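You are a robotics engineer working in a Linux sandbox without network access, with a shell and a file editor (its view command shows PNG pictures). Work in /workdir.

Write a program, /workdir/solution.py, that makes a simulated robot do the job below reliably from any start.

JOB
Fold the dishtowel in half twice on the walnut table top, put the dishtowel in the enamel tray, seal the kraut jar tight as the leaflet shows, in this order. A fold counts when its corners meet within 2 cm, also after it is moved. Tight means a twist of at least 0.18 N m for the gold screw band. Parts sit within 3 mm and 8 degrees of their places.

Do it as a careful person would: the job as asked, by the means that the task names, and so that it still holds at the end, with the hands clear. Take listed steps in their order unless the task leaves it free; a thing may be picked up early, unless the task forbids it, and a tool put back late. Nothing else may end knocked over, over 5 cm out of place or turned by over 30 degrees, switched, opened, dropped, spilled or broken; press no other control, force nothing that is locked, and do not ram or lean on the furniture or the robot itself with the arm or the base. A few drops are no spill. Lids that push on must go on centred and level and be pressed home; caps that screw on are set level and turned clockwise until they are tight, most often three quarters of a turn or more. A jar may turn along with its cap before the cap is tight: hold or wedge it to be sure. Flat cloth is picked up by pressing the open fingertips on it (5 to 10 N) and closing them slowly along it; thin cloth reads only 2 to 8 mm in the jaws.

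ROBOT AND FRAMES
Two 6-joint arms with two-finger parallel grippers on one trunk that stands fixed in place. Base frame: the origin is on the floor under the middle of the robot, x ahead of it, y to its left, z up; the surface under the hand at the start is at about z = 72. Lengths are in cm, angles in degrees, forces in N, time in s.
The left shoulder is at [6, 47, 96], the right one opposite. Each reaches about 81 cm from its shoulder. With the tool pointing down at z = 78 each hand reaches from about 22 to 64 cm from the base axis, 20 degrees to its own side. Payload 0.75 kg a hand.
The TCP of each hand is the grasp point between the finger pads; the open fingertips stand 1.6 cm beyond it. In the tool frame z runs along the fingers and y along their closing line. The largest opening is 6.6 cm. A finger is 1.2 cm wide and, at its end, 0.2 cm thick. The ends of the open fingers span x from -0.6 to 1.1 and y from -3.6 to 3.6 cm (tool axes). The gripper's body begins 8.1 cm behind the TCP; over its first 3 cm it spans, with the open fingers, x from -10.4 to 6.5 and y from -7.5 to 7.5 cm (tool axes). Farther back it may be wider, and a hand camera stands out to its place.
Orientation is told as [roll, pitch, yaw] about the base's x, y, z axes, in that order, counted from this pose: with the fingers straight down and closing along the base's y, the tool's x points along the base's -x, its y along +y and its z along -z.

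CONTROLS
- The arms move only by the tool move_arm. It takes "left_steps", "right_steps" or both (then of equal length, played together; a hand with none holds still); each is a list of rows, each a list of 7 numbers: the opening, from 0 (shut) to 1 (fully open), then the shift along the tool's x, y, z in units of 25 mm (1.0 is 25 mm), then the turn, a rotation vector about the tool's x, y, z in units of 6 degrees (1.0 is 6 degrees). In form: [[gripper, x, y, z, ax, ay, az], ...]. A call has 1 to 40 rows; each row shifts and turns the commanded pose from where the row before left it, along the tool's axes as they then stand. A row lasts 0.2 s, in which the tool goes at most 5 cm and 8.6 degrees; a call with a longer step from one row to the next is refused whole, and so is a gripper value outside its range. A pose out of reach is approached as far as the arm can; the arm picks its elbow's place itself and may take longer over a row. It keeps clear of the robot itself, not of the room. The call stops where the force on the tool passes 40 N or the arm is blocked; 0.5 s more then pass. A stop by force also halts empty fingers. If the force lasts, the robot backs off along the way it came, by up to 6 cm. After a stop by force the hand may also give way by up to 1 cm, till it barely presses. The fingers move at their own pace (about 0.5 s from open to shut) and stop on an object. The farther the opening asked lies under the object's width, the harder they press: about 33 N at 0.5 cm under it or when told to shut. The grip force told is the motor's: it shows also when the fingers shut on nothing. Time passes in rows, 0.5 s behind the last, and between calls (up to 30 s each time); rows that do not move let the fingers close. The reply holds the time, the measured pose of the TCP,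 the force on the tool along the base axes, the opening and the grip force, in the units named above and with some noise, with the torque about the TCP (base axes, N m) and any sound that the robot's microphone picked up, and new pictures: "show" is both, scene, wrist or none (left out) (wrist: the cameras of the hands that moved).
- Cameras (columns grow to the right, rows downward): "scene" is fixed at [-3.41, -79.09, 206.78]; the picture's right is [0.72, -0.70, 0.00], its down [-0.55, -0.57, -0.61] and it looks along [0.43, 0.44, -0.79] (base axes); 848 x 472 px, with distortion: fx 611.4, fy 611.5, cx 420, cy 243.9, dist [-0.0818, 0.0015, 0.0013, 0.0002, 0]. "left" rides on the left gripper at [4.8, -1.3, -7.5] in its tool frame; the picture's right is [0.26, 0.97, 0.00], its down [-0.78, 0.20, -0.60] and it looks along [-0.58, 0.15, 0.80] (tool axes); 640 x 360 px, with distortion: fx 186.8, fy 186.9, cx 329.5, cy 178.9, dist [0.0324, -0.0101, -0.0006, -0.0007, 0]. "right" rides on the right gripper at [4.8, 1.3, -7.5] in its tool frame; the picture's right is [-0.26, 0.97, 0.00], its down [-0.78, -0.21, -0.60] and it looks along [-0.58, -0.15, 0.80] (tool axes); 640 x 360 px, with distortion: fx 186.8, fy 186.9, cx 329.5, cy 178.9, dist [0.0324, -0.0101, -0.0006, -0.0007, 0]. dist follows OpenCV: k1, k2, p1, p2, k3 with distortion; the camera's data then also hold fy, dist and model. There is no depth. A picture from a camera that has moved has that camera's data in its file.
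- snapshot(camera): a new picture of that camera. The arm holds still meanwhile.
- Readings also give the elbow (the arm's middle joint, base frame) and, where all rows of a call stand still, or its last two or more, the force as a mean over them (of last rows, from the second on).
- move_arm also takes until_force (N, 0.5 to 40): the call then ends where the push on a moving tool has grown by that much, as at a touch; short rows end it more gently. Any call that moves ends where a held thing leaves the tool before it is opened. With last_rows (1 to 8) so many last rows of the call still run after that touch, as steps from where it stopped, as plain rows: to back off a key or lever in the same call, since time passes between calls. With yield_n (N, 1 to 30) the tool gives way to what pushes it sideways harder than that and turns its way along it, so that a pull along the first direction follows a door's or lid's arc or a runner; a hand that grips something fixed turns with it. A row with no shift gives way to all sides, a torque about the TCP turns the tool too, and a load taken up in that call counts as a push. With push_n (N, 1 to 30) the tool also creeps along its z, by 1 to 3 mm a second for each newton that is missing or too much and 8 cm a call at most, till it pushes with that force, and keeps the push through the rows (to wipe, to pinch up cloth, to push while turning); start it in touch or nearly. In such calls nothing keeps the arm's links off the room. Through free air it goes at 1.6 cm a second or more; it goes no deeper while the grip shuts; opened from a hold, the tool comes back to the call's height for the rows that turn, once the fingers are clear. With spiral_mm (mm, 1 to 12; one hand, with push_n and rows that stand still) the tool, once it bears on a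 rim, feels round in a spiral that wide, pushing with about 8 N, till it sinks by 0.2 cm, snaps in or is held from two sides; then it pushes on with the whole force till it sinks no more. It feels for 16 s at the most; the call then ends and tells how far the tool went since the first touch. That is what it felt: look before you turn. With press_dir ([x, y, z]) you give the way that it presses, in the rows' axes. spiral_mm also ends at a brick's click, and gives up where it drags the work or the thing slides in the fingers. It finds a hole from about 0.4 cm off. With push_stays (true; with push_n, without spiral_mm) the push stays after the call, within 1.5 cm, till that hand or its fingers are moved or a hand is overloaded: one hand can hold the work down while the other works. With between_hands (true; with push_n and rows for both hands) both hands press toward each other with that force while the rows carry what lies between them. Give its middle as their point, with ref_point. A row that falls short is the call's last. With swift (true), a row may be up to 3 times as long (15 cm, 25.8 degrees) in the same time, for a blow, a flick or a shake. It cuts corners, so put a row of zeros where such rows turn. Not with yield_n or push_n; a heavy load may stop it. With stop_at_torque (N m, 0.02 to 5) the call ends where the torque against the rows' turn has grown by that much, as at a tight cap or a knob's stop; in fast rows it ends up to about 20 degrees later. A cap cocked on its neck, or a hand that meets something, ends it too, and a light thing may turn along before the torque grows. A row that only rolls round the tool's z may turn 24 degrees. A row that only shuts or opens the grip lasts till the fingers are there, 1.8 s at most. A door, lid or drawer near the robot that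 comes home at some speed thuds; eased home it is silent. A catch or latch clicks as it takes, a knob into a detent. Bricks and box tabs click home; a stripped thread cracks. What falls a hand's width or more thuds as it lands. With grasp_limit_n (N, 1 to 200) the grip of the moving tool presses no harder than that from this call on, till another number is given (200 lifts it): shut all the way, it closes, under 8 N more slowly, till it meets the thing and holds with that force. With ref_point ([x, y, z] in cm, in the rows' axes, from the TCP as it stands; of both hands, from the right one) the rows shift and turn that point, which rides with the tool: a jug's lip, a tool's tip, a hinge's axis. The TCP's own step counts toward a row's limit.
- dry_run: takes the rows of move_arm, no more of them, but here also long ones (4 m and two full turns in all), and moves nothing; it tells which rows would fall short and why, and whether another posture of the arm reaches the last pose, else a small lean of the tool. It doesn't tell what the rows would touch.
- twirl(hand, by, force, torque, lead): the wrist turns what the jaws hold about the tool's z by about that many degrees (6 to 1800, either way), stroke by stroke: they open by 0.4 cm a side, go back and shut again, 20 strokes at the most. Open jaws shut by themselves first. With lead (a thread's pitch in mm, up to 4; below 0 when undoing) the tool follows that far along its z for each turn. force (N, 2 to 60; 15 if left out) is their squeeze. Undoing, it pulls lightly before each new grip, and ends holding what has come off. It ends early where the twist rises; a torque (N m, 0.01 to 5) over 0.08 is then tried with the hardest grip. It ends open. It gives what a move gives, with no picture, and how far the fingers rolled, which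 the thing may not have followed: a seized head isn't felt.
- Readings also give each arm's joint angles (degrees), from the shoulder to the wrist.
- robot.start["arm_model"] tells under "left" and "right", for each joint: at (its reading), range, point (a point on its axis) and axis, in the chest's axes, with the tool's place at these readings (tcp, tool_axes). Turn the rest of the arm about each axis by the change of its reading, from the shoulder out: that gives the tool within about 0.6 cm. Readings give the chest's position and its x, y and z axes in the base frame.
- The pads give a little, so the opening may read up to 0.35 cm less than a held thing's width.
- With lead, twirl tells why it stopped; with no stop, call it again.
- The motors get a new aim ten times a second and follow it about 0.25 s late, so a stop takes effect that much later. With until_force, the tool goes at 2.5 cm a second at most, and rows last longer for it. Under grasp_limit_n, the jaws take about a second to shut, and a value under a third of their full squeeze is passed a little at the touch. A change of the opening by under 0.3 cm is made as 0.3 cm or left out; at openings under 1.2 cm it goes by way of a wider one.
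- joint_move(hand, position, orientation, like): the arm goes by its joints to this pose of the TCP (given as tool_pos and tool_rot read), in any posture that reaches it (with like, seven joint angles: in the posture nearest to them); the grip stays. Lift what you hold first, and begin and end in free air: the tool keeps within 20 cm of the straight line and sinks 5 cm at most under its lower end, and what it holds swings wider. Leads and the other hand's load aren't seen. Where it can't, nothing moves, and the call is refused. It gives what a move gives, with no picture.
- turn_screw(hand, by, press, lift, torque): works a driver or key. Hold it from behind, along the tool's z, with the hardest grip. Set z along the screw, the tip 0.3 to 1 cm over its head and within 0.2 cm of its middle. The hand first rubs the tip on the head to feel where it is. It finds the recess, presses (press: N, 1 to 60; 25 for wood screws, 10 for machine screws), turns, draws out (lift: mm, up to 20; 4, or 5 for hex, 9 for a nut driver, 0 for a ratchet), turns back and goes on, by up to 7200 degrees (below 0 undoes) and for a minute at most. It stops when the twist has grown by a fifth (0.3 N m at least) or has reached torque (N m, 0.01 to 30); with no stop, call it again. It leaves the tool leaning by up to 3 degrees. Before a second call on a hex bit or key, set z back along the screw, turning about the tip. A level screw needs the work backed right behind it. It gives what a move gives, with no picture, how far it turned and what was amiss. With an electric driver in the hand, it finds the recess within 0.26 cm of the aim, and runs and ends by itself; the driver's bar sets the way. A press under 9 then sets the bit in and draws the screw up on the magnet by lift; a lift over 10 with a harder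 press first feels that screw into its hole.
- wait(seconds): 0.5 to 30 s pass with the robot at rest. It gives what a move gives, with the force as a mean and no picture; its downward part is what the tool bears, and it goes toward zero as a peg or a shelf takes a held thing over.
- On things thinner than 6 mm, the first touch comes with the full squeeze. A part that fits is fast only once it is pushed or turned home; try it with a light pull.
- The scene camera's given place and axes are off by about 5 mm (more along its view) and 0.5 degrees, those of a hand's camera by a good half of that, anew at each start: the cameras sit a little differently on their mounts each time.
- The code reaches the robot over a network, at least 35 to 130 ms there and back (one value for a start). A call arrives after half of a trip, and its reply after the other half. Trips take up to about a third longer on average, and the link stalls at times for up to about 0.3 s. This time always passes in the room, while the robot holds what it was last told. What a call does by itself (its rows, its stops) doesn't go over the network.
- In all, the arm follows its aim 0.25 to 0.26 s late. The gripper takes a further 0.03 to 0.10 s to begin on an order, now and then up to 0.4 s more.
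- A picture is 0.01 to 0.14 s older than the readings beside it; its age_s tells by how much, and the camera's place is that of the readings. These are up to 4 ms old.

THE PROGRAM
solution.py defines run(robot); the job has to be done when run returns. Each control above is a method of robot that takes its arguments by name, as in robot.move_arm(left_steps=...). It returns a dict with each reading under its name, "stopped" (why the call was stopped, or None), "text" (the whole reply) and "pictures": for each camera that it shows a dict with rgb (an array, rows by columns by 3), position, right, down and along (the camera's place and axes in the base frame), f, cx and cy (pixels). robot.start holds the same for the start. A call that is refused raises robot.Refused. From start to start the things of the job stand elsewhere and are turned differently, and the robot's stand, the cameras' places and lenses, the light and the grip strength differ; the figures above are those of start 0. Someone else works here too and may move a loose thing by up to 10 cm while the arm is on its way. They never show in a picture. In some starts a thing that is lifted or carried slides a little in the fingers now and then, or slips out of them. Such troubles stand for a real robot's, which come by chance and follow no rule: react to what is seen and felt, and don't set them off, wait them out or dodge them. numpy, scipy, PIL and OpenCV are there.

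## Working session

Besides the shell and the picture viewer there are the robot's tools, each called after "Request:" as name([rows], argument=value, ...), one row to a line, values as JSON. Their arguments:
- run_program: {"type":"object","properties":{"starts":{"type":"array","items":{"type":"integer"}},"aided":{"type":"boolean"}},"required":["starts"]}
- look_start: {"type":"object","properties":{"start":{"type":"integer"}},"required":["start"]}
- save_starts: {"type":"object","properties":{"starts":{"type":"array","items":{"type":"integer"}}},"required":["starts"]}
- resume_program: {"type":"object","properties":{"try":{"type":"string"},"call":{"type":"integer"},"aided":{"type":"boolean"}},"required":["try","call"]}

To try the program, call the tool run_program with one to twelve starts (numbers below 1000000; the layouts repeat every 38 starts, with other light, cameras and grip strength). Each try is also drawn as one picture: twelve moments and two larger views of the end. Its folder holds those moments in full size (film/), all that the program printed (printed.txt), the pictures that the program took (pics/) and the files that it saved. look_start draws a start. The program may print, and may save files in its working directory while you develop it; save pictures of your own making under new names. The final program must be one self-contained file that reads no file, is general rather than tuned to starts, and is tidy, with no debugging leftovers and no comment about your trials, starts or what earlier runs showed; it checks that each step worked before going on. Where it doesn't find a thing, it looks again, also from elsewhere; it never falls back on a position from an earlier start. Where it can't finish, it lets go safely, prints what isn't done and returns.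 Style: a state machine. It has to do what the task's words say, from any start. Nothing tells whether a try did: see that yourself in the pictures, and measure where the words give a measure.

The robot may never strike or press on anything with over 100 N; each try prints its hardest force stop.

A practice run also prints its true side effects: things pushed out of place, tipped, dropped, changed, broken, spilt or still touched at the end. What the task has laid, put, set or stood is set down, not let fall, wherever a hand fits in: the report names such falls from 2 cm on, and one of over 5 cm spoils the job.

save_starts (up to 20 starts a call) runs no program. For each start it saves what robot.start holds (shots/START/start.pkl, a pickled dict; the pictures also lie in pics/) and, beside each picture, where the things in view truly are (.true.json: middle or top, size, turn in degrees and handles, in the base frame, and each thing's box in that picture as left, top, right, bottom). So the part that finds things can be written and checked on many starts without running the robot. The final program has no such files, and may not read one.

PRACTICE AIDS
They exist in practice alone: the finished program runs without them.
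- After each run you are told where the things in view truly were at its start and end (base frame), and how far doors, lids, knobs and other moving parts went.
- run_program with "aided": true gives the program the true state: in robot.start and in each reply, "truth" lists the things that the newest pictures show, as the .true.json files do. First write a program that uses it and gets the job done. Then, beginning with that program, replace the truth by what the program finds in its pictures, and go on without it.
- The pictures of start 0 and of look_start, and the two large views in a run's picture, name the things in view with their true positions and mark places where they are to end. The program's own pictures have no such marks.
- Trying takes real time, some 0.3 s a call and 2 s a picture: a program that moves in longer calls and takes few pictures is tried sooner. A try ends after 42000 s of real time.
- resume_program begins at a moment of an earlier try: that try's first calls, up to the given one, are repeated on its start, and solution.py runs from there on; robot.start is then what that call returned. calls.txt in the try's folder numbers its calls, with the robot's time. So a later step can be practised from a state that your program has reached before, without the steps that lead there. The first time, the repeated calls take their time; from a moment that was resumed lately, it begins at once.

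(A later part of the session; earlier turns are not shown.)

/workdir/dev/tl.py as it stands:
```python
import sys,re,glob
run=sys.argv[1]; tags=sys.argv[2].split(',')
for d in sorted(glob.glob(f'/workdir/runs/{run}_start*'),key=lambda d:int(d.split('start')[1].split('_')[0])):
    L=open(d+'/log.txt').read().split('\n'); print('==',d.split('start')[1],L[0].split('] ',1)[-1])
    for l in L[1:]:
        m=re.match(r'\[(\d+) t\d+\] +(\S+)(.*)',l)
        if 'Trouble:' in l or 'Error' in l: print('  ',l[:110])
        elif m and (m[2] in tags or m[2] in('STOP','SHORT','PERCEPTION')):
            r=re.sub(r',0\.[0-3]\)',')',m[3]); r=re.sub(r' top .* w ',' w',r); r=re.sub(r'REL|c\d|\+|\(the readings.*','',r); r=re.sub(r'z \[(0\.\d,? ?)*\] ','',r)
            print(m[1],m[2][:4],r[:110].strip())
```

Request:
run_program(starts=[0,2,3,4,5,6,7,8,11,13,14,44], aided=true)

```text
start 0: the program ran to its end; ended at 145 s after 66 calls; force stops 0; side effects: none; picture: runs/032_start0/film.png
truly, at the start (base frame, cm): dishtowel middle [50.9, -5.1, 72.1], its own corners [[35.7, 15.8, 72.1], [35.7, -24.4, 72.1], [65.5, -25.4, 72.1], [65.4, 14.9, 72.1]], 100% lying open; walnut table top top [64.0, -3.0, 72.0], turned -90.0 degrees; enamel tray top [62.4, -41.7, 72.4], turned -114.0 degrees; kraut jar middle [67.7, 20.4, 77.7], turned 87.0 degrees; stoneware pickle weight middle [48.4, 36.5, 73.0], turned -60.0 degrees; orange jar gasket middle [68.4, 36.6, 74.4], turned -96.0 degrees; white airlock lid middle [50.7, 22.9, 73.0], turned -70.0 degrees; black rubber bung middle [50.1, 29.0, 72.9], turned 98.0 degrees; clear airlock chamber middle [40.1, 34.4, 74.5], turned 155.0 degrees; green airlock bell middle [57.9, 23.4, 73.5], turned -62.0 degrees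; gold screw band middle [53.5, 51.2, 72.9], turned 62.0 degrees; red airlock cap middle [41.9, 31.6, 72.8], turned -80.0 degrees
truly, at the end (base frame, cm): dishtowel middle [63.1, -42.6, 73.2], its own corners [[48.7, -43.1, 72.5], [58.8, -43.1, 72.7], [60.2, -48.5, 73.1], [50.3, -41.6, 72.5]], 29% lying open; walnut table top top [64.0, -3.0, 72.0], turned -90.0 degrees; enamel tray top [62.4, -41.7, 72.4], turned -114.0 degrees; kraut jar middle [67.7, 20.4, 77.7], turned 87.0 degrees; stoneware pickle weight middle [48.4, 36.5, 73.0], turned -60.0 degrees; orange jar gasket middle [68.4, 36.6, 74.4], turned -96.0 degrees; white airlock lid middle [50.7, 22.9, 73.0], turned -70.0 degrees; black rubber bung middle [50.1, 29.0, 72.9], turned 98.0 degrees; clear airlock chamber middle [40.1, 34.4, 74.5], turned 155.0 degrees; green airlock bell middle [57.9, 23.4, 73.5], turned -62.0 degrees; gold screw band middle [53.5, 51.2, 72.9], turned 62.0 degrees; red airlock cap middle [41.9, 31.6, 72.8], turned -80.0 degrees; enamel tray middle [62.4, -41.7, 73.2], turned -114.0 degrees; airlock parts board middle [62.5, 37.3, 73.5], turned -96.0 degrees

start 2: the program ran to its end; ended at 175 s after 75 calls; force stops 1, the hardest at 53 N; side effects: none; picture: runs/032_start2/film.png
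truly, at the start (base frame, cm): dishtowel middle [43.9, -9.4, 72.1], its own corners [[29.8, 12.3, 72.1], [27.8, -27.9, 72.1], [57.4, -30.4, 72.1], [59.4, 9.8, 72.1]], 100% lying open; walnut table top top [59.0, -8.0, 72.0], turned -90.0 degrees; enamel tray top [50.6, -46.4, 72.4], turned -73.0 degrees; kraut jar middle [61.9, 19.6, 77.7], turned -152.0 degrees; stoneware pickle weight middle [36.6, 20.6, 73.0], turned -141.0 degrees; orange jar gasket middle [62.1, 35.1, 74.4], turned -114.0 degrees; white airlock lid middle [34.6, 28.0, 73.0], turned 180.0 degrees; black rubber bung middle [44.6, 16.0, 72.9], turned -178.0 degrees; clear airlock chamber middle [61.9, 41.9, 74.5], turned 108.0 degrees; green airlock bell middle [39.9, 37.5, 73.5], turned 55.0 degrees; gold screw band middle [45.7, 24.5, 72.9], turned -113.0 degrees; red airlock cap middle [29.9, 17.8, 72.8], turned -28.0 degrees; airlock parts board middle [56.7, 37.5, 73.5], turned -114.0 degrees
truly, at the end (base frame, cm): dishtowel middle [46.7, -45.9, 73.7], its own corners [[35.5, -32.7, 72.1], [38.8, -51.9, 76.0], [41.8, -52.9, 72.7], [40.4, -53.9, 72.7]], 32% lying open; walnut table top top [59.0, -8.0, 72.0], turned -90.0 degrees; enamel tray top [50.6, -46.4, 72.4], turned -73.0 degrees; kraut jar middle [61.9, 19.6, 77.7], turned -152.0 degrees; stoneware pickle weight middle [36.6, 20.6, 73.0], turned -141.0 degrees; orange jar gasket middle [62.1, 35.1, 74.4], turned -114.0 degrees; white airlock lid middle [34.6, 28.0, 73.0], turned 180.0 degrees; black rubber bung middle [44.6, 16.0, 72.9], turned -178.0 degrees; clear airlock chamber middle [61.9, 41.9, 74.5], turned 108.0 degrees; green airlock bell middle [39.9, 37.5, 73.5], turned 55.0 degrees; gold screw band middle [45.7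, 24.5, 72.9], turned -113.0 degrees; red airlock cap middle [29.9, 17.8, 72.8], turned -28.0 degrees; enamel tray middle [50.6, -46.4, 73.2], turned -73.0 degrees; airlock parts board middle [56.7, 37.5, 73.5], turned -114.0 degrees

start 3: the program ran to its end; ended at 65 s after 31 calls; force stops 0; side effects: kraut towel is still touched; picture: runs/032_start3/film.png
truly, at the start (base frame, cm): dishtowel middle [45.9, -0.1, 72.1], its own corners [[30.7, 20.8, 72.1], [30.7, -19.4, 72.1], [60.5, -20.4, 72.1], [60.4, 19.9, 72.1]], 100% lying open; walnut table top top [59.0, 2.0, 72.0], turned -90.0 degrees; enamel tray top [50.7, -34.0, 72.4], turned -96.0 degrees; kraut jar middle [51.0, 30.5, 77.7], turned 166.0 degrees; stoneware pickle weight middle [61.9, 26.5, 73.0], turned 3.0 degrees; orange jar gasket middle [57.7, 45.5, 74.4], turned -96.0 degrees; white airlock lid middle [37.8, 30.6, 73.0], turned 128.0 degrees; black rubber bung middle [65.6, 43.7, 72.9], turned 84.0 degrees; clear airlock chamber middle [51.9, 51.9, 74.5], turned 129.0 degrees; green airlock bell middle [69.7, 31.0, 73.5], turned -70.0 degrees; gold screw band middle [33.9, 46.8, 72.9], turned -153.0 degrees; red airlock cap middle [29.0, 31.0, 72.8], turned -39.0 degrees; airlock parts board middle [51.7, 46.2, 73.5], turned -96.0 degrees; enamel tray middle [50.7, -34.0, 73.2], turned -96.0 degrees
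truly, at the end (base frame, cm): dishtowel middle [31.1, 5.8, 72.4], its own corners [[25.9, 25.9, 72.2], [21.7, -9.8, 72.1], [22.1, -12.0, 72.3], [26.1, 24.7, 72.1]], 47% lying open; walnut table top top [59.0, 2.0, 72.0], turned -90.0 degrees; kraut jar middle [51.0, 30.5, 77.7], turned 166.0 degrees; stoneware pickle weight middle [61.9, 26.5, 73.0], turned 3.0 degrees; orange jar gasket middle [57.7, 45.5, 74.4], turned -96.0 degrees; white airlock lid middle [37.8, 30.6, 73.0], turned 128.0 degrees; black rubber bung middle [65.6, 43.7, 72.9], turned 84.0 degrees; clear airlock chamber middle [51.9, 51.9, 74.5], turned 129.0 degrees; green airlock bell middle [69.7, 31.0, 73.5], turned -70.0 degrees; gold screw band middle [33.9, 46.8, 72.9], turned -153.0 degrees; red airlock cap middle [29.0, 31.0, 72.8], turned -39.0 degrees; enamel tray middle [50.7, -34.0, 73.2], turned -96.0 degrees; kraut jar leaflet middle [77.6, 4.2, 85.3], turned -92.0 degrees
 not in the fingers")
<run_path>.Trouble: the strip's end is not in the fingers

start 4: the program ran to its end; ended at 155 s after 70 calls; force stops 0; side effects: none; picture: runs/032_start4/film.png
truly, at the start (base frame, cm): dishtowel middle [45.9, -0.1, 72.1], its own corners [[30.7, 20.8, 72.1], [30.7, -19.4, 72.1], [60.5, -20.4, 72.1], [60.4, 19.9, 72.1]], 100% lying open; walnut table top top [59.0, 2.0, 72.0], turned -90.0 degrees; enamel tray top [53.2, -38.2, 72.4], turned -89.0 degrees; kraut jar middle [56.6, 25.5, 77.7], turned -81.0 degrees; stoneware pickle weight middle [52.5, 33.8, 73.0], turned -3.0 degrees; orange jar gasket middle [54.8, 43.5, 74.4], turned -103.0 degrees; white airlock lid middle [45.5, 31.3, 73.0], turned -146.0 degrees; black rubber bung middle [62.1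, 48.4, 72.9], turned -80.0 degrees; clear airlock chamber middle [25.9, 31.7, 74.5], turned 35.0 degrees; green airlock bell middle [66.7, 26.1, 73.5], turned 24.0 degrees; gold screw band middle [35.3, 25.6, 72.9], turned -27.0 degrees; red airlock cap middle [34.6, 40.8, 72.8], turned 49.0 degrees; airlock parts board middle [49.0, 44.8, 73.5], turned -103.0 degrees
truly, at the end (base frame, cm): dishtowel middle [54.8, -38.2, 72.8], its own corners [[43.4, -45.0, 72.6], [47.9, -46.6, 72.5], [47.8, -47.3, 72.5], [44.4, -44.0, 72.5]], 29% lying open; walnut table top top [59.0, 2.0, 72.0], turned -90.0 degrees; enamel tray top [53.2, -38.2, 72.4], turned -89.0 degrees; kraut jar middle [56.6, 25.5, 77.7], turned -81.0 degrees; stoneware pickle weight middle [52.5, 33.8, 73.0], turned -3.0 degrees; orange jar gasket middle [54.8, 43.5, 74.4], turned -103.0 degrees; white airlock lid middle [45.5, 31.3, 73.0], turned -146.0 degrees; black rubber bung middle [62.1, 48.4, 72.9], turned -80.0 degrees; clear airlock chamber middle [25.9, 31.7, 74.5], turned 35.0 degrees; green airlock bell middle [66.7, 26.1, 73.5], turned 24.0 degrees; gold screw band middle [35.3, 25.6, 72.9], turned -27.0 degrees; red airlock cap middle [34.6, 40.8, 72.8], turned 49.0 degrees; enamel tray middle [53.2, -38.2, 73.2], turned -89.0 degrees; airlock parts board middle [49.0, 44.8, 73.5], turned -103.0 degrees

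start 5: the program ran to its end; ended at 140 s after 66 calls; force stops 1, the hardest at 56 N; side effects: none; picture: runs/032_start5/film.png
truly, at the start (base frame, cm): dishtowel middle [44.2, -0.2, 72.1], its own corners [[28.0, 20.0, 72.1], [29.8, -20.1, 72.1], [59.5, -19.8, 72.1], [57.7, 20.4, 72.1]], 100% lying open; walnut table top top [59.0, 2.0, 72.0], turned -90.0 degrees; kraut jar middle [52.9, 33.0, 77.7], turned -90.0 degrees; stoneware pickle weight middle [45.3, 54.7, 73.0], turned -55.0 degrees; orange jar gasket middle [56.5, 43.0, 74.4], turned -90.0 degrees; white airlock lid middle [66.5, 47.4, 73.0], turned -114.0 degrees; black rubber bung middle [51.9, 49.0, 72.9], turned -23.0 degrees; clear airlock chamber middle [37.5, 26.7, 74.5], turned 41.0 degrees; green airlock bell middle [72.1, 30.7, 73.5], turned 37.0 degrees; gold screw band middle [28.6, 36.0, 72.9], turned 167.0 degrees; red airlock cap middle [40.9, 24.5, 72.8], turned 122.0 degrees; airlock parts board middle [50.5, 43.0, 73.5], turned -90.0 degrees; kraut jar leaflet middle [75.6, -0.2, 85.3], turned -83.0 degrees
truly, at the end (base frame, cm): dishtowel middle [57.0, -37.4, 72.9], its own corners [[45.4, -43.2, 72.5], [46.4, -41.0, 72.8], [46.4, -41.5, 72.9], [46.3, -40.8, 72.5]], 28% lying open; walnut table top top [59.0, 2.0, 72.0], turned -90.0 degrees; enamel tray top [56.0, -38.0, 72.4], turned -95.0 degrees; kraut jar middle [52.9, 33.0, 77.7], turned -90.0 degrees; stoneware pickle weight middle [45.3, 54.7, 73.0], turned -55.0 degrees; orange jar gasket middle [56.5, 43.0, 74.4], turned -90.0 degrees; white airlock lid middle [66.5, 47.4, 73.0], turned -114.0 degrees; black rubber bung middle [51.9, 49.0, 72.9], turned -23.0 degrees; clear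 airlock chamber middle [37.5, 26.7, 74.5], turned 41.0 degrees; green airlock bell middle [72.1, 30.7, 73.5], turned 37.0 degrees; gold screw band middle [28.6, 36.0, 72.9], turned 167.0 degrees; red airlock cap middle [40.9, 24.5, 72.8], turned 122.0 degrees; enamel tray middle [56.0, -38.0, 73.2], turned -95.0 degrees; airlock parts board middle [50.5, 43.0, 73.5], turned -90.0 degrees

start 6: the program ran to its end; ended at 166 s after 71 calls; force stops 0; side effects: none; picture: runs/032_start6/film.png
truly, at the start (base frame, cm): dishtowel middle [46.9, -5.9, 72.1], its own corners [[30.7, 14.3, 72.1], [32.5, -25.8, 72.1], [62.2, -25.6, 72.1], [60.4, 14.6, 72.1]], 100% lying open; walnut table top top [59.0, -3.0, 72.0], turned -90.0 degrees; enamel tray top [43.9, -43.5, 72.4], turned -79.0 degrees; kraut jar middle [60.3, 21.4, 77.7], turned -77.0 degrees; stoneware pickle weight middle [38.5, 21.3, 73.0], turned -180.0 degrees; orange jar gasket middle [56.0, 38.3, 74.4], turned -87.0 degrees; white airlock lid middle [49.0, 20.5, 73.0], turned -34.0 degrees; black rubber bung middle [44.9, 28.9, 72.9], turned 150.0 degrees; clear airlock chamber middle [33.4, 28.0, 74.5], turned -162.0 degrees; green airlock bell middle [51.1, 46.0, 73.5], turned 124.0 degrees; gold screw band middle [31.7, 35.8, 72.9], turned 151.0 degrees; red airlock cap middle [64.4, 34.2, 72.8], turned 137.0 degrees; airlock parts board middle [50.0, 38.0, 73.5], turned -87.0 degrees
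truly, at the end (base frame, cm): dishtowel middle [44.6, -42.5, 73.0], its own corners [[34.5, -51.3, 72.5], [35.4, -46.4, 73.0], [36.0, -49.4, 72.9], [34.9, -49.6, 72.5]], 28% lying open; walnut table top top [59.0, -3.0, 72.0], turned -90.0 degrees; enamel tray top [44.3, -43.4, 72.4], turned -79.0 degrees; kraut jar middle [60.3, 21.4, 77.7], turned -77.0 degrees; stoneware pickle weight middle [38.5, 21.3, 73.0], turned -180.0 degrees; orange jar gasket middle [56.0, 38.3, 74.4], turned -87.0 degrees; white airlock lid middle [49.0, 20.5, 73.0], turned -34.0 degrees; clear airlock chamber middle [33.4, 28.0, 74.5], turned -162.0 degrees; green airlock bell middle [51.1, 46.0, 73.5], turned 124.0 degrees; gold screw band middle [31.7, 35.8, 72.9], turned 151.0 degrees; red airlock cap middle [64.4, 34.2, 72.8], turned 137.0 degrees; enamel tray middle [44.3, -43.4, 73.2], turned -79.0 degrees; airlock parts board middle [50.0, 38.0, 73.5], turned -87.0 degrees

start 7: the program ran to its end; ended at 62 s after 27 calls; force stops 1, the hardest at 46 N; side effects: kraut towel is still touched; picture: runs/032_start7/film.png
truly, at the start (base frame, cm): dishtowel middle [43.4, 0.2, 72.1], its own corners [[28.6, 21.4, 72.1], [27.9, -18.8, 72.1], [57.6, -20.4, 72.1], [58.2, 19.9, 72.1]], 100% lying open; walnut table top top [59.0, 2.0, 72.0], turned -90.0 degrees; enamel tray top [50.2, -39.2, 72.4], turned -117.0 degrees; kraut jar middle [49.4, 30.0, 77.7], turned -2.0 degrees; stoneware pickle weight middle [69.2, 40.2, 73.0], turned -7.0 degrees; orange jar gasket middle [56.4, 45.1, 74.4], turned -78.0 degrees; white airlock lid middle [38.8, 27.2, 73.0], turned -108.0 degrees; black rubber bung middle [53.3, 35.7, 73.1], turned 38.0 degrees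; clear airlock chamber middle [31.0, 42.7, 74.5], turned 58.0 degrees; green airlock bell middle [27.3, 33.3, 73.5], turned 139.0 degrees; gold screw band middle [28.1, 26.1, 72.9], turned -152.0 degrees; red airlock cap middle [67.7, 29.9, 72.8], turned 64.0 degrees; airlock parts board middle [50.5, 43.9, 73.5], turned -78.0 degrees; enamel tray middle [50.2, -39.2, 73.2], turned -117.0 degrees
truly, at the end (base frame, cm): dishtowel middle [32.4, -3.4, 72.2], its own corners [[26.2, 18.6, 72.1], [23.3, -21.5, 72.1], [27.5, -24.4, 72.1], [25.8, 15.4, 72.1]], 55% lying open; walnut table top top [59.0, 2.0, 72.0], turned -90.0 degrees; enamel tray top [50.2, -39.2, 72.4], turned -117.0 degrees; kraut jar middle [49.4, 30.0, 77.7], turned -2.0 degrees; stoneware pickle weight middle [69.2, 40.2, 73.0], turned -7.0 degrees; orange jar gasket middle [56.4, 45.1, 74.4], turned -78.0 degrees; white airlock lid middle [38.8, 27.2, 73.0], turned -108.0 degrees; red airlock cap middle [67.7, 29.9, 72.8], turned 64.0 degrees; enamel tray middle [50.2, -39.2, 73.2], turned -117.0 degrees; kraut jar leaflet middle [78.2, 2.7, 85.3], turned -82.0 degrees
e readings are from after the stop); the commanded pose is now the measured one

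start 8: the program ran to its end; ended at 169 s after 71 calls; force stops 1, the hardest at 57 N; side effects: none; picture: runs/032_start8/film.png
truly, at the start (base frame, cm): dishtowel middle [49.3, -11.0, 72.1], its own corners [[34.2, 10.0, 72.1], [34.0, -30.2, 72.1], [63.7, -31.4, 72.1], [63.9, 8.9, 72.1]], 100% lying open; walnut table top top [59.0, -8.0, 72.0], turned -90.0 degrees; enamel tray top [54.5, -47.2, 72.4], turned -83.0 degrees; kraut jar middle [61.6, 20.3, 77.7], turned -163.0 degrees; stoneware pickle weight middle [46.2, 12.3, 73.0], turned 179.0 degrees; orange jar gasket middle [55.8, 32.6, 74.4], turned -105.0 degrees; white airlock lid middle [42.7, 21.4, 73.0], turned 8.0 degrees; black rubber bung middle [63.4, 37.8, 72.9], turned -95.0 degrees; clear airlock chamber middle [50.7, 22.5, 74.5], turned -55.0 degrees; green airlock bell middle [37.1, 28.3, 73.5], turned 4.0 degrees; gold screw band middle [31.1, 16.8, 72.9], turned 168.0 degrees; red airlock cap middle [28.7, 33.8, 72.8], turned 116.0 degrees; airlock parts board middle [50.0, 34.1, 73.5], turned -105.0 degrees
truly, at the end (base frame, cm): dishtowel middle [53.4, -47.4, 73.0], its own corners [[42.7, -54.5, 72.5], [46.3, -55.3, 72.8], [45.4, -55.4, 72.9], [45.4, -56.4, 72.5]], 28% lying open; walnut table top top [59.0, -8.0, 72.0], turned -90.0 degrees; enamel tray top [54.5, -47.2, 72.4], turned -83.0 degrees; kraut jar middle [61.6, 20.3, 77.7], turned -163.0 degrees; stoneware pickle weight middle [46.2, 12.3, 73.0], turned 179.0 degrees; white airlock lid middle [42.7, 21.4, 73.0], turned 8.0 degrees; clear airlock chamber middle [50.7, 22.5, 74.5], turned -55.0 degrees; green airlock bell middle [37.1, 28.3, 73.5], turned 4.0 degrees; gold screw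 band middle [31.1, 16.8, 72.9], turned 168.0 degrees; red airlock cap middle [28.7, 33.8, 72.8], turned 116.0 degrees; enamel tray middle [54.5, -47.2, 73.2], turned -83.0 degrees; airlock parts board middle [50.0, 34.1, 73.5], turned -105.0 degrees

start 11: the program ran to its end; ended at 136 s after 61 calls; force stops 0; side effects: none; picture: runs/032_start11/film.png
truly, at the start (base frame, cm): dishtowel middle [40.9, -5.1, 72.1], its own corners [[25.7, 15.8, 72.1], [25.7, -24.4, 72.1], [55.5, -25.4, 72.1], [55.4, 14.9, 72.1]], 100% lying open; walnut table top top [54.0, -3.0, 72.0], turned -90.0 degrees; enamel tray top [53.4, -42.0, 72.4], turned -64.0 degrees; kraut jar middle [50.2, 23.0, 77.7], turned -82.0 degrees; stoneware pickle weight middle [34.5, 34.6, 73.0], turned -134.0 degrees; orange jar gasket middle [59.2, 39.2, 74.4], turned -124.0 degrees; white airlock lid middle [30.5, 24.7, 73.0], turned 24.0 degrees; black rubber bung middle [32.7, 16.5, 72.9], turned 171.0 degrees; clear airlock chamber middle [44.3, 17.7, 73.6], turned 1.0 degrees; green airlock bell middle [60.6, 24.2, 73.5], turned -45.0 degrees; gold screw band middle [36.4, 43.7, 72.9], turned 162.0 degrees; red airlock cap middle [37.3, 21.2, 72.8], turned 2.0 degrees; kraut jar leaflet middle [74.2, -0.6, 85.3], turned -94.0 degrees; airlock parts board middle [54.3, 42.5, 73.5], turned -124.0 degrees
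truly, at the end (base frame, cm): dishtowel middle [50.2, -41.2, 73.6], its own corners [[35.8, -32.3, 72.1], [36.8, -42.3, 77.1], [50.2, -52.9, 72.5], [46.7, -50.6, 72.6]], 35% lying open; walnut table top top [54.0, -3.0, 72.0], turned -90.0 degrees; enamel tray top [53.4, -42.0, 72.4], turned -64.0 degrees; kraut jar middle [50.2, 23.0, 77.7], turned -82.0 degrees; stoneware pickle weight middle [34.5, 34.6, 73.0], turned -134.0 degrees; orange jar gasket middle [59.2, 39.2, 74.4], turned -124.0 degrees; white airlock lid middle [30.5, 24.7, 73.0], turned 24.0 degrees; black rubber bung middle [32.7, 16.4, 73.0], turned 171.0 degrees; clear airlock chamber middle [44.3, 17.7, 73.6], turned 1.0 degrees; green airlock bell middle [60.6, 24.2, 73.5], turned -45.0 degrees; gold screw band middle [36.4, 43.7, 72.9], turned 162.0 degrees; red airlock cap middle [37.3, 21.2, 72.8], turned 2.0 degrees; enamel tray middle [53.4, -42.0, 73.2], turned -64.0 degrees; airlock parts board middle [54.3, 42.5, 73.5], turned -124.0 degrees

start 13: the program ran to its end; ended at 185 s after 72 calls; force stops 0; side effects: none; picture: runs/032_start13/film.png
truly, at the start (base frame, cm): dishtowel middle [41.0, -5.1, 72.1], its own corners [[25.7, 15.8, 72.1], [25.8, -24.4, 72.1], [55.5, -25.4, 72.1], [55.4, 14.9, 72.1]], 100% lying open; walnut table top top [54.0, -3.0, 72.0], turned -90.0 degrees; kraut jar middle [50.3, 21.0, 77.7], turned -96.0 degrees; stoneware pickle weight middle [53.9, 29.7, 73.0], turned -98.0 degrees; orange jar gasket middle [62.3, 44.4, 74.4], turned -69.0 degrees; white airlock lid middle [38.5, 21.5, 73.0], turned -90.0 degrees; black rubber bung middle [42.5, 16.4, 72.9], turned 11.0 degrees; clear airlock chamber middle [36.3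, 45.3, 74.5], turned -61.0 degrees; green airlock bell middle [23.6, 38.3, 73.5], turned -63.0 degrees; gold screw band middle [28.8, 21.1, 72.9], turned -162.0 degrees; red airlock cap middle [37.4, 34.6, 72.8], turned -117.0 degrees; airlock parts board middle [56.7, 42.3, 73.5], turned -69.0 degrees
truly, at the end (base frame, cm): dishtowel middle [45.8, -44.0, 72.9], its own corners [[33.7, -48.0, 72.5], [34.5, -47.0, 72.8], [39.3, -53.5, 74.0], [34.9, -46.0, 72.5]], 32% lying open; walnut table top top [54.0, -3.0, 72.0], turned -90.0 degrees; enamel tray top [46.6, -44.2, 72.4], turned -101.0 degrees; kraut jar middle [50.3, 21.0, 77.7], turned -96.0 degrees; stoneware pickle weight middle [53.9, 29.7, 73.0], turned -98.0 degrees; orange jar gasket middle [62.3, 44.4, 74.4], turned -69.0 degrees; white airlock lid middle [38.5, 21.5, 73.0], turned -90.0 degrees; black rubber bung middle [42.5, 16.4, 72.9], turned 11.0 degrees; clear airlock chamber middle [36.3, 45.3, 74.5], turned -61.0 degrees; green airlock bell middle [23.6, 38.3, 73.5], turned -63.0 degrees; gold screw band middle [28.8, 21.1, 72.9], turned -162.0 degrees; red airlock cap middle [37.4, 34.6, 72.8], turned -117.0 degrees; enamel tray middle [46.6, -44.2, 73.2], turned -101.0 degrees; airlock parts board middle [56.7, 42.3, 73.5], turned -69.0 degrees

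start 14: the program ran to its end; ended at 150 s after 69 calls; force stops 0; side effects: none; picture: runs/032_start14/film.png
truly, at the start (base frame, cm): dishtowel middle [47.4, -1.5, 72.1], its own corners [[32.1, 19.4, 72.1], [32.1, -20.8, 72.1], [61.8, -21.8, 72.1], [61.8, 18.4, 72.1]], 100% lying open; walnut table top top [59.0, 2.0, 72.0], turned -90.0 degrees; enamel tray top [54.0, -38.2, 72.4], turned -117.0 degrees; kraut jar middle [50.1, 29.1, 77.7], turned -71.0 degrees; stoneware pickle weight middle [67.7, 33.8, 73.0], turned -110.0 degrees; orange jar gasket middle [56.5, 43.0, 74.4], turned -90.0 degrees; white airlock lid middle [60.8, 32.5, 73.0], turned 98.0 degrees; black rubber bung middle [62.9, 40.4, 72.9], turned -159.0 degrees; clear airlock chamber middle [26.3, 29.6, 74.5], turned 118.0 degrees; green airlock bell middle [36.7, 33.7, 73.5], turned 156.0 degrees; gold screw band middle [55.5, 55.7, 72.9], turned -122.0 degrees; red airlock cap middle [37.7, 24.5, 72.8], turned -49.0 degrees; airlock parts board middle [50.5, 43.0, 73.5], turned -90.0 degrees
truly, at the end (base frame, cm): dishtowel middle [53.1, -37.7, 72.9], its own corners [[39.8, -37.5, 74.1], [42.5, -39.8, 72.9], [43.4, -42.9, 72.9], [41.4, -38.1, 72.5]], 31% lying open; walnut table top top [59.0, 2.0, 72.0], turned -90.0 degrees; enamel tray top [54.1, -38.2, 72.4], turned -117.0 degrees; kraut jar middle [50.1, 29.1, 77.7], turned -71.0 degrees; stoneware pickle weight middle [67.7, 33.8, 73.0], turned -110.0 degrees; orange jar gasket middle [56.5, 43.0, 74.4], turned -90.0 degrees; white airlock lid middle [60.8, 32.5, 73.0], turned 98.0 degrees; black rubber bung middle [62.9, 40.4, 72.9], turned -159.0 degrees; clear airlock chamber middle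 [26.3, 29.6, 74.5], turned 118.0 degrees; green airlock bell middle [36.7, 33.7, 73.5], turned 156.0 degrees; gold screw band middle [55.5, 55.7, 72.9], turned -122.0 degrees; red airlock cap middle [37.7, 24.5, 72.8], turned -49.0 degrees; enamel tray middle [54.1, -38.2, 73.2], turned -117.0 degrees; airlock parts board middle [50.5, 43.0, 73.5], turned -90.0 degrees

start 44: the program ran to its end; ended at 164 s after 67 calls; force stops 0; side effects: none; picture: runs/032_start44/film.png
truly, at the start (base frame, cm): dishtowel middle [46.9, -5.9, 72.1], its own corners [[30.7, 14.3, 72.1], [32.5, -25.8, 72.1], [62.2, -25.5, 72.1], [60.4, 14.7, 72.1]], 100% lying open; walnut table top top [59.0, -3.0, 72.0], turned -90.0 degrees; enamel tray top [43.9, -43.5, 72.4], turned -79.0 degrees; kraut jar middle [60.2, 21.4, 77.7], turned -77.0 degrees; stoneware pickle weight middle [38.5, 21.4, 73.0], turned -180.0 degrees; orange jar gasket middle [55.9, 38.3, 74.4], turned -87.0 degrees; white airlock lid middle [48.9, 20.6, 73.0], turned -34.0 degrees; black rubber bung middle [44.9, 28.9, 72.9], turned 150.0 degrees; clear airlock chamber middle [33.4, 28.0, 74.5], turned -161.0 degrees; green airlock bell middle [51.1, 46.1, 73.5], turned 124.0 degrees; gold screw band middle [31.7, 35.8, 72.9], turned 151.0 degrees; red airlock cap middle [64.4, 34.2, 72.8], turned 137.0 degrees; airlock parts board middle [49.9, 38.0, 73.5], turned -87.0 degrees
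truly, at the end (base frame, cm): dishtowel middle [44.2, -43.1, 72.9], its own corners [[35.3, -52.5, 72.7], [36.1, -51.1, 73.3], [39.8, -53.3, 72.5], [35.9, -51.2, 72.5]], 29% lying open; walnut table top top [59.0, -3.0, 72.0], turned -90.0 degrees; enamel tray top [44.3, -43.4, 72.4], turned -79.0 degrees; kraut jar middle [60.2, 21.4, 77.7], turned -77.0 degrees; stoneware pickle weight middle [38.5, 21.4, 73.0], turned -180.0 degrees; orange jar gasket middle [55.9, 38.3, 74.4], turned -87.0 degrees; white airlock lid middle [48.9, 20.6, 73.0], turned -34.0 degrees; black rubber bung middle [44.9, 28.9, 72.9], turned 150.0 degrees; clear airlock chamber middle [33.4, 28.0, 74.5], turned -161.0 degrees; green airlock bell middle [51.1, 46.1, 73.5], turned 124.0 degrees; gold screw band middle [31.7, 35.8, 72.9], turned 151.0 degrees; red airlock cap middle [64.4, 34.2, 72.8], turned 137.0 degrees; enamel tray middle [44.3, -43.4, 73.2], turned -79.0 degrees; airlock parts board middle [49.9, 38.0, 73.5], turned -87.0 degrees
```

```bash
cd /workdir; python3 dev/tl.py 032 lay,laid,corner,slid,gripped,landed,packet,taken,down | cut -c1-150
```

```text
== 0 (1.8, 1.0, 0)
15 lay (np.float64(17.749999999999996), 10.4, -10)
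20 laid [1.7 0.9] (21.3,7.3) (19.6,7.2) (-19.8,7.3) (-18.9,7.3)
33 slid [1.5 1. ] (21.1,7.0) (19.6,6.8) (-15.7,12.2,-0.5) (-15.1,11.7)
36 grip [1.5 0.9] (21.2,6.7) (19.7,6.5) (-16.4,12.1,-0.4) (-15.7,11.7)
44 land (0.7,0.1) (-0.7,-0.1) (-8.2,-3.6) (-7.5,-5.7) max 10.0 w0.32
48 pack (0.7,0.1) (-0.7,-0.1) (-7.8,-4.2) (-7.1,-6.3) max 10.1 w6.6
55 take (0.7,0.2) (-0.7,-0.2) (-11.0,-2.5) (-8.5,-5.1) max 12.0 w0.4
62 down (0.4,1.0) (-0.4,-1.0) (-12.5,0.7) (-8.7,-3.4) max 12.9 z [0.5, 0.5, 1.0, 0.7] w0.4
66 pack (0.4,1.0) (-0.4,-1.0) (-12.3,1.3) (-8.8,-3.1) max 12.7 z [0.5, 0.5, 1.1, 0.7] w6.6
== 2 (1.8, 0, 20)
12 lay (np.float64(19.749999999999996), 10.4, -10)
17 laid [1.6 0.8] (21.2,7.2) (19.6,7.0) (-19.8,6.8) (-18.9,6.9)
25 corn -0.0918589872378881 0.018616625733244508
35 slid [1.4 0.8] (21.1,7.2) (19.6,6.9) (-19.1,7.6) (-18.3,7.6)
38 grip [1.4 0.7] (21.1,7.2) (19.6,6.9) (-19.6,7.1,0.7) (-18.9,7.0,0.6)
46 land (0.6,0.2) (-0.6,-0.2) (-0.9,-0.6) (-2.7,-5.6) max 6.7 z [0.2, 0.1, 1.5, 0.4] w0.24
50 pack (0.5,0.3) (-0.5,-0.3) (-0.7,-0.6) (-2.5,-5.7) max 6.7 w6.57
55 pack (0.6,0.2) (-0.6,-0.2) (-0.8,-0.5) (-2.8,-5.5) max 6.6 w6.57
61 STOP stopped in row 5 (right hand): the force on the tool passed its limit at 53 N
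64 take (0.6,0.1) (-0.6,-0.1) (-1.6,-0.8) (-3.5,-5.1) max 6.6 w0.9
71 down (-0.5,-10.8) (0.5,10.8) (-1.2,10.1) (1.7,8.6) max 21.6 z [0.1, 0.5, 0.7, 4.0] w0.87
75 pack (-0.6,-10.9) (0.6,10.9) (-1.1,10.3) (1.6,8.5) max 21.8 z [0.1, 0.7, 0.7, 4.0] w6.6
75 PERC fitted an edge of the towel is not where it should be
== 3 (1.8, 1.0, 0)
10 lay (np.float64(16.749999999999996), 10.4, -10)
15 laid [1.3 0.5] (20.8,7.2) (19.5,6.9) (-19.9,7.0) (-19.4,7.1)
28 slid [1.2 2.4] (20.6,6.8) (19.4,6.6) (-16.9,10.4,-0.9) (-14.9,11.3)
31 grip [1.2 2.2] (20.7,6.6) (19.5,6.4) (-17.2,10.4) (-15.0,10.8)
   <run_path>.Trouble: the strip's end is not in the fingers
== 4 (1.8, 0, 45)
12 lay (np.float64(18.249999999999996), 10.4, -10)
17 laid [1.6 1. ] (21.0,7.2) (19.4,7.0) (-20.2,6.5) (-19.2,6.8)
25 corn -0.02123439524380185 -0.5546584279023605
36 slid [1.5 1. ] (20.9,7.1) (19.4,6.8) (-16.4,11.2) (-15.5,10.9)
39 grip [1.5 1.2] (20.9,6.6) (19.4,6.4) (-17.3,11.0) (-16.1,11.0)
47 land (0.7,0.1) (-0.7,-0.1) (-3.3,3.4) (-4.6,-1.1) max 5.4 w0.27
51 pack (0.7,0.1) (-0.7,-0.1) (-3.6,3.1) (-4.3,-1.6) max 5.3 w6.59
59 take (0.7,0.1) (-0.7,-0.1) (-4.1,3.1) (-4.5,-1.4) max 5.6 w0.46
66 down (0.5,0.5) (-0.5,-0.5) (-4.0,2.8) (-4.0,2.0) max 5.1 w0.46
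70 pack (0.5,0.5) (-0.5,-0.5) (-3.9,2.8) (-4.0,2.1) max 5.0 w6.59
== 5 (1.5, 0, 0)
11 STOP stopped in row 3 (left hand): the held thing left the tool; the commanded pose is now the measured one
13 lay (np.float64(18.249999999999996), 10.4, -10)
18 laid [1.7 0.8] (21.2,6.5) (19.5,6.3) (-19.8,6.2) (-19.0,6.2)
31 slid [1.6 0.8] (21.0,6.4) (19.4,6.1) (-19.6,6.7) (-18.9,6.5)
34 grip [1.6 0.9] (21.0,6.4) (19.4,6.1) (-19.9,6.1,0.5) (-19.1,5.8,0.5)
42 land (0.7,0.2) (-0.7,-0.2) (-0.3,-0.6) (-2.3,-5.8) max 6.7 z [0.2, 0.1, 1.0, 0.3] w0.24
46 pack (0.6,0.2) (-0.6,-0.2) (-0.4,-0.5) (-2.2,-6.1) max 6.9 w6.6
52 STOP stopped in row 4 (right hand): the force on the tool passed its limit at 56 N
55 take (0.7,0.2) (-0.7,-0.2) (-0.8,-0.9) (-2.9,-5.8) max 7.0 w0.76
62 down (0.3,1.3) (-0.3,-1.3) (-0.6,-0.7) (-0.5,-1.0) max 2.6 z [0.5, 0.5, 1.0, 0.8] w0.3
66 pack (0.4,1.2) (-0.4,-1.2) (-0.5,-0.5) (-0.5,-1.0) max 2.6 w6.6
== 6 (1.8, 0, 45)
11 lay (np.float64(19.749999999999996), 10.4, -10)
16 laid [1.6 0.9] (21.3,7.4) (19.7,7.2) (-19.7,6.9) (-18.8,7.0)
24 corn -0.12364556443661454 -0.4115708730950942
33 slid [1.5 0.9] (21.2,7.1) (19.7,6.8) (-17.8,9.7) (-16.9,9.6)
36 grip [1.4 0.8] (21.1,7.1) (19.7,6.8) (-18.6,9.2) (-17.8,9.0)
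44 land (0.7,0.2) (-0.6,-0.1) (-1.0,1.2) (-3.1,-7.0) max 8.5 w0.25
48 pack (0.7,0.2) (-0.7,-0.2) (-1.1,1.1) (-3.0,-7.2) max 8.5 w6.55
53 pack (0.6,0.2) (-0.6,-0.2) (-1.2,0.9) (-3.2,-7.2) max 8.4 w6.55
60 take (0.7,0.1) (-0.7,-0.1) (-1.3,1.0) (-4.3,-6.5) max 8.2 w0.93
67 down (0.3,0.8) (-0.3,-0.8) (-1.5,-1.0) (-1.4,-3.9) max 5.0 z [0.5, 0.5, 0.9, 1.0] w0.88
71 pack (0.3,0.8) (-0.3,-0.8) (-1.5,-0.8) (-1.4,-3.9) max 5.0 z [0.5, 0.5, 0.9, 1.0] w6.58
== 7 (1.8, 0, 20)
11 lay (np.float64(16.749999999999996), 10.4, -10)
16 laid [3.2 5.2] (22.2,6.6) (19.0,6.9) (-20.7,5.1) (-17.7,9.3)
24 corn 0.22310131813178205 -0.5158085681159363
27 STOP stopped in row 3 (right hand): the force on the tool passed its limit at 46 N
   <run_path>.Trouble: a move was cut short: stopped in row 3 (right hand): the force on the tool passed its limi
== 8 (1.5, 0, 0)
18 lay (np.float64(18.249999999999996), 10.4, -10)
23 laid [4.3 2.5] (21.5,3.1) (19.8,7.1) (-20.4,7.3) (-18.0,7.9)
36 slid [4.1 2.3] (21.1,3.3) (19.6,7.1) (-19.4,8.9) (-17.1,9.1)
39 grip [4.1 2.1] (21.1,3.3) (19.6,7.1) (-19.8,8.2,0.4) (-17.7,8.6)
47 land (1.0,-1.4) (-0.9,1.4) (0.2,0.6) (-1.3,0.9) max 3.5 z [0.1, 0.1, 1.0, 0.3] w0.27
51 pack (1.0,-1.3) (-1.0,1.3) (0.0,0.9) (-1.6,1.1) max 3.5 w6.6
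57 STOP stopped in row 3 (right hand): the force on the tool passed its limit at 57 N
60 take (1.0,-1.3) (-1.0,1.3) (-1.5,1.1) (-2.3,1.1) max 4.1 w0.36
67 down (1.2,-1.1) (-1.2,1.1) (-1.3,0.1) (-2.3,0.1) max 3.7 w0.65
71 pack (1.2,-1.1) (-1.2,1.1) (-1.3,0.1) (-2.3,0.1) max 3.7 w6.6
== 11 (1.8, 1.0, 0)
10 lay (13.9, 11.1, -10)
15 laid [1.8 1.1] (21.3,7.0) (19.5,6.6) (-19.6,7.2) (-18.6,7.6)
28 slid [1.6 0.7] (21.0,6.8) (19.4,6.4) (-19.1,8.2) (-18.4,8.3)
31 grip [1.6 0.6] (21.0,6.8) (19.4,6.4) (-19.6,7.6,0.7) (-19.0,7.8,0.6)
39 land (0.8,0.3) (-0.8,-0.3) (-0.5,-0.1) (-0.8,-0.1) max 1.7 z [0.2, 0.1, 1.2, 0.8] w0.24
43 pack (0.7,0.2) (-0.7,-0.2) (-0.5,0.1) (-0.7,0.2) max 1.5 w6.6
50 take (0.7,0.2) (-0.7,-0.2) (-1.5,0.4) (-1.5,0.4) max 2.3 w0.86
57 down (1.0,-10.5) (-1.0,10.5) (-3.3,14.1) (4.7,-1.7) max 25.1 z [0.1, 0.6, 0.5, 4.7] w0.24
61 pack (0.9,-10.6) (-0.9,10.6) (-3.0,14.2) (4.4,-1.2) max 25.1 z [0.1, 0.6, 0.5, 5.1] w6.6
== 13 (1.8, 0, 45)
11 lay (13.9, 11.1, -10)
16 laid [2.  1.1] (21.0,7.3) (19.1,7.1) (-19.7,7.3) (-18.7,7.9)
24 corn -0.05940325294314939 -0.2600716511191723
34 slid [1.4 0.8] (20.5,7.3) (19.3,6.6) (-16.1,11.5) (-15.3,11.5)
37 grip [1.4 0.9] (20.5,7.3) (19.3,6.6) (-16.6,11.1) (-15.8,10.9)
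45 land (0.7,0.4) (-0.7,-0.4) (-10.1,-1.8) (-9.0,-5.2) max 11.2 w0.38
49 pack (0.6,0.4) (-0.6,-0.4) (-10.1,-2.1) (-8.9,-5.5) max 11.2 w6.59
54 pack (0.6,0.4) (-0.6,-0.4) (-9.9,-2.3) (-8.5,-5.1) max 10.9 w6.59
61 take (0.6,0.4) (-0.6,-0.4) (-10.0,-2.2) (-8.5,-5.1) max 10.9 w0.32
68 down (0.4,1.0) (-0.4,-1.0) (-5.9,5.6) (-0.3,0.0) max 8.8 z [0.5, 0.5, 1.9, 0.8] w0.38
72 pack (0.4,1.1) (-0.4,-1.1) (-6.1,5.5) (-0.2,-0.0) max 8.8 z [0.5, 0.5, 2.0, 0.8] w6.59
== 14 (1.8, 0, 20)
11 lay (np.float64(18.249999999999996), 10.4, -10)
16 laid [3.1 5.5] (22.3,6.5) (19.2,6.8) (-20.7,4.7) (-17.6,9.3)
24 corn 0.3279580087703522 -0.37885263731303803
36 slid [3.1 3.6] (22.2,5.9) (19.1,6.4) (-16.3,10.5) (-13.7,12.6,-1.1)
39 grip [3.1 4.7] (22.2,5.2) (19.2,5.8) (-17.7,10.6) (-14.1,12.4,-2.3)
47 land (1.5,-0.3) (-1.5,0.3) (-4.3,2.7) (-6.4,-4.8) max 9.1 w0.25
51 pack (1.5,-0.2) (-1.5,0.2) (-4.8,2.9) (-6.1,-5.3) max 9.1 w6.59
58 take (1.5,-0.2) (-1.5,0.2) (-10.6,5.2) (-6.4,-5.5) max 13.2 w0.29
65 down (1.1,0.1) (-1.1,-0.1) (-5.2,3.3) (-3.0,0.9) max 7.1 z [1.2, 0.5, 0.9, 0.9] w0.25
69 pack (0.9,0.1) (-0.9,-0.1) (-4.8,3.4) (-2.6,1.0) max 6.6 z [2.1, 0.5, 0.9, 0.9] w6.59
== 44 (1.5, 1.0, 0)
11 lay (np.float64(19.749999999999996), 10.4, -10)
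16 laid [1.6 0.9] (21.3,7.4) (19.7,7.1) (-19.8,6.9) (-18.9,7.0)
29 slid [1.4 0.8] (21.0,7.1) (19.6,6.8) (-15.6,12.1) (-15.0,11.6)
32 grip [1.4 1. ] (21.1,6.6) (19.7,6.3) (-16.4,12.1) (-16.0,11.2)
40 land (0.7,0.1) (-0.6,-0.1) (-6.2,-0.6) (-6.4,-4.9) max 8.7 w0.3
44 pack (0.7,0.2) (-0.7,-0.2) (-6.2,-0.9) (-5.9,-5.6) max 8.7 w6.59
49 pack (0.7,0.2) (-0.7,-0.2) (-6.0,-1.0) (-5.4,-6.0) max 8.7 w6.59
56 take (0.7,0.2) (-0.7,-0.2) (-5.9,-1.1) (-5.4,-6.1) max 8.7 w0.34
63 down (0.4,0.6) (-0.4,-0.6) (-3.8,2.0) (-0.6,-0.7) max 4.5 z [0.7, 0.5, 0.5, 1.3] w0.5
67 pack (0.4,0.6) (-0.4,-0.6) (-3.9,2.2) (-0.6,-0.7) max 4.6 z [0.7, 0.5, 0.5, 1.3] w6.59
```

```bash
cd /workdir; ls runs | sed 's/_start.*//' | uniq -c | tr '\n' ' '; ls dev
```

```text
      1 003       3 004       8 005       6 006       6 007       3 008       4 009       2 010       1 011       2 012       8 013       8 014       8 015       1 016       8 017       8 018       8 019      12 020       6 021       6 022       5 023      12 024      12 025      12 026      12 027      12 028      12 029      12 030      12 031      12 032 a3.py
both.sh
cal
cl.py
cl2.py
cl3.py
cl4.py
cl5.py
cl6.py
cl7.py
cm.py
col.py
cw.py
data.py
e1.py
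e2.py
e3.py
e4.py
e5.py
e6.py
fing.py
fr.py
fr2.py
fr3.py
geo.py
harness.py
j1.py
j2.py
k2.py
kin.py
kv.py
lay.py
lg.sh
loc0.py
m1.py
mock.py
mockc.py
mockd.py
mockt.py
mont.py
ortho.py
ortho2.py
ovl.py
pk.py
pl.py
recal.py
reg.py
roll.py
sfm.py
sm.sh
src.py
t.py
t1.py
tcal.py
tcal2.py
tl.py
vis0.py
x1.py
x10.py
x11.py
x12.py
x13.py
x2.py
x3.py
x4.py
x5.py
x6.py
x7.py
x8.py
x9.py
xlib.py
y1.py
z1.py
```

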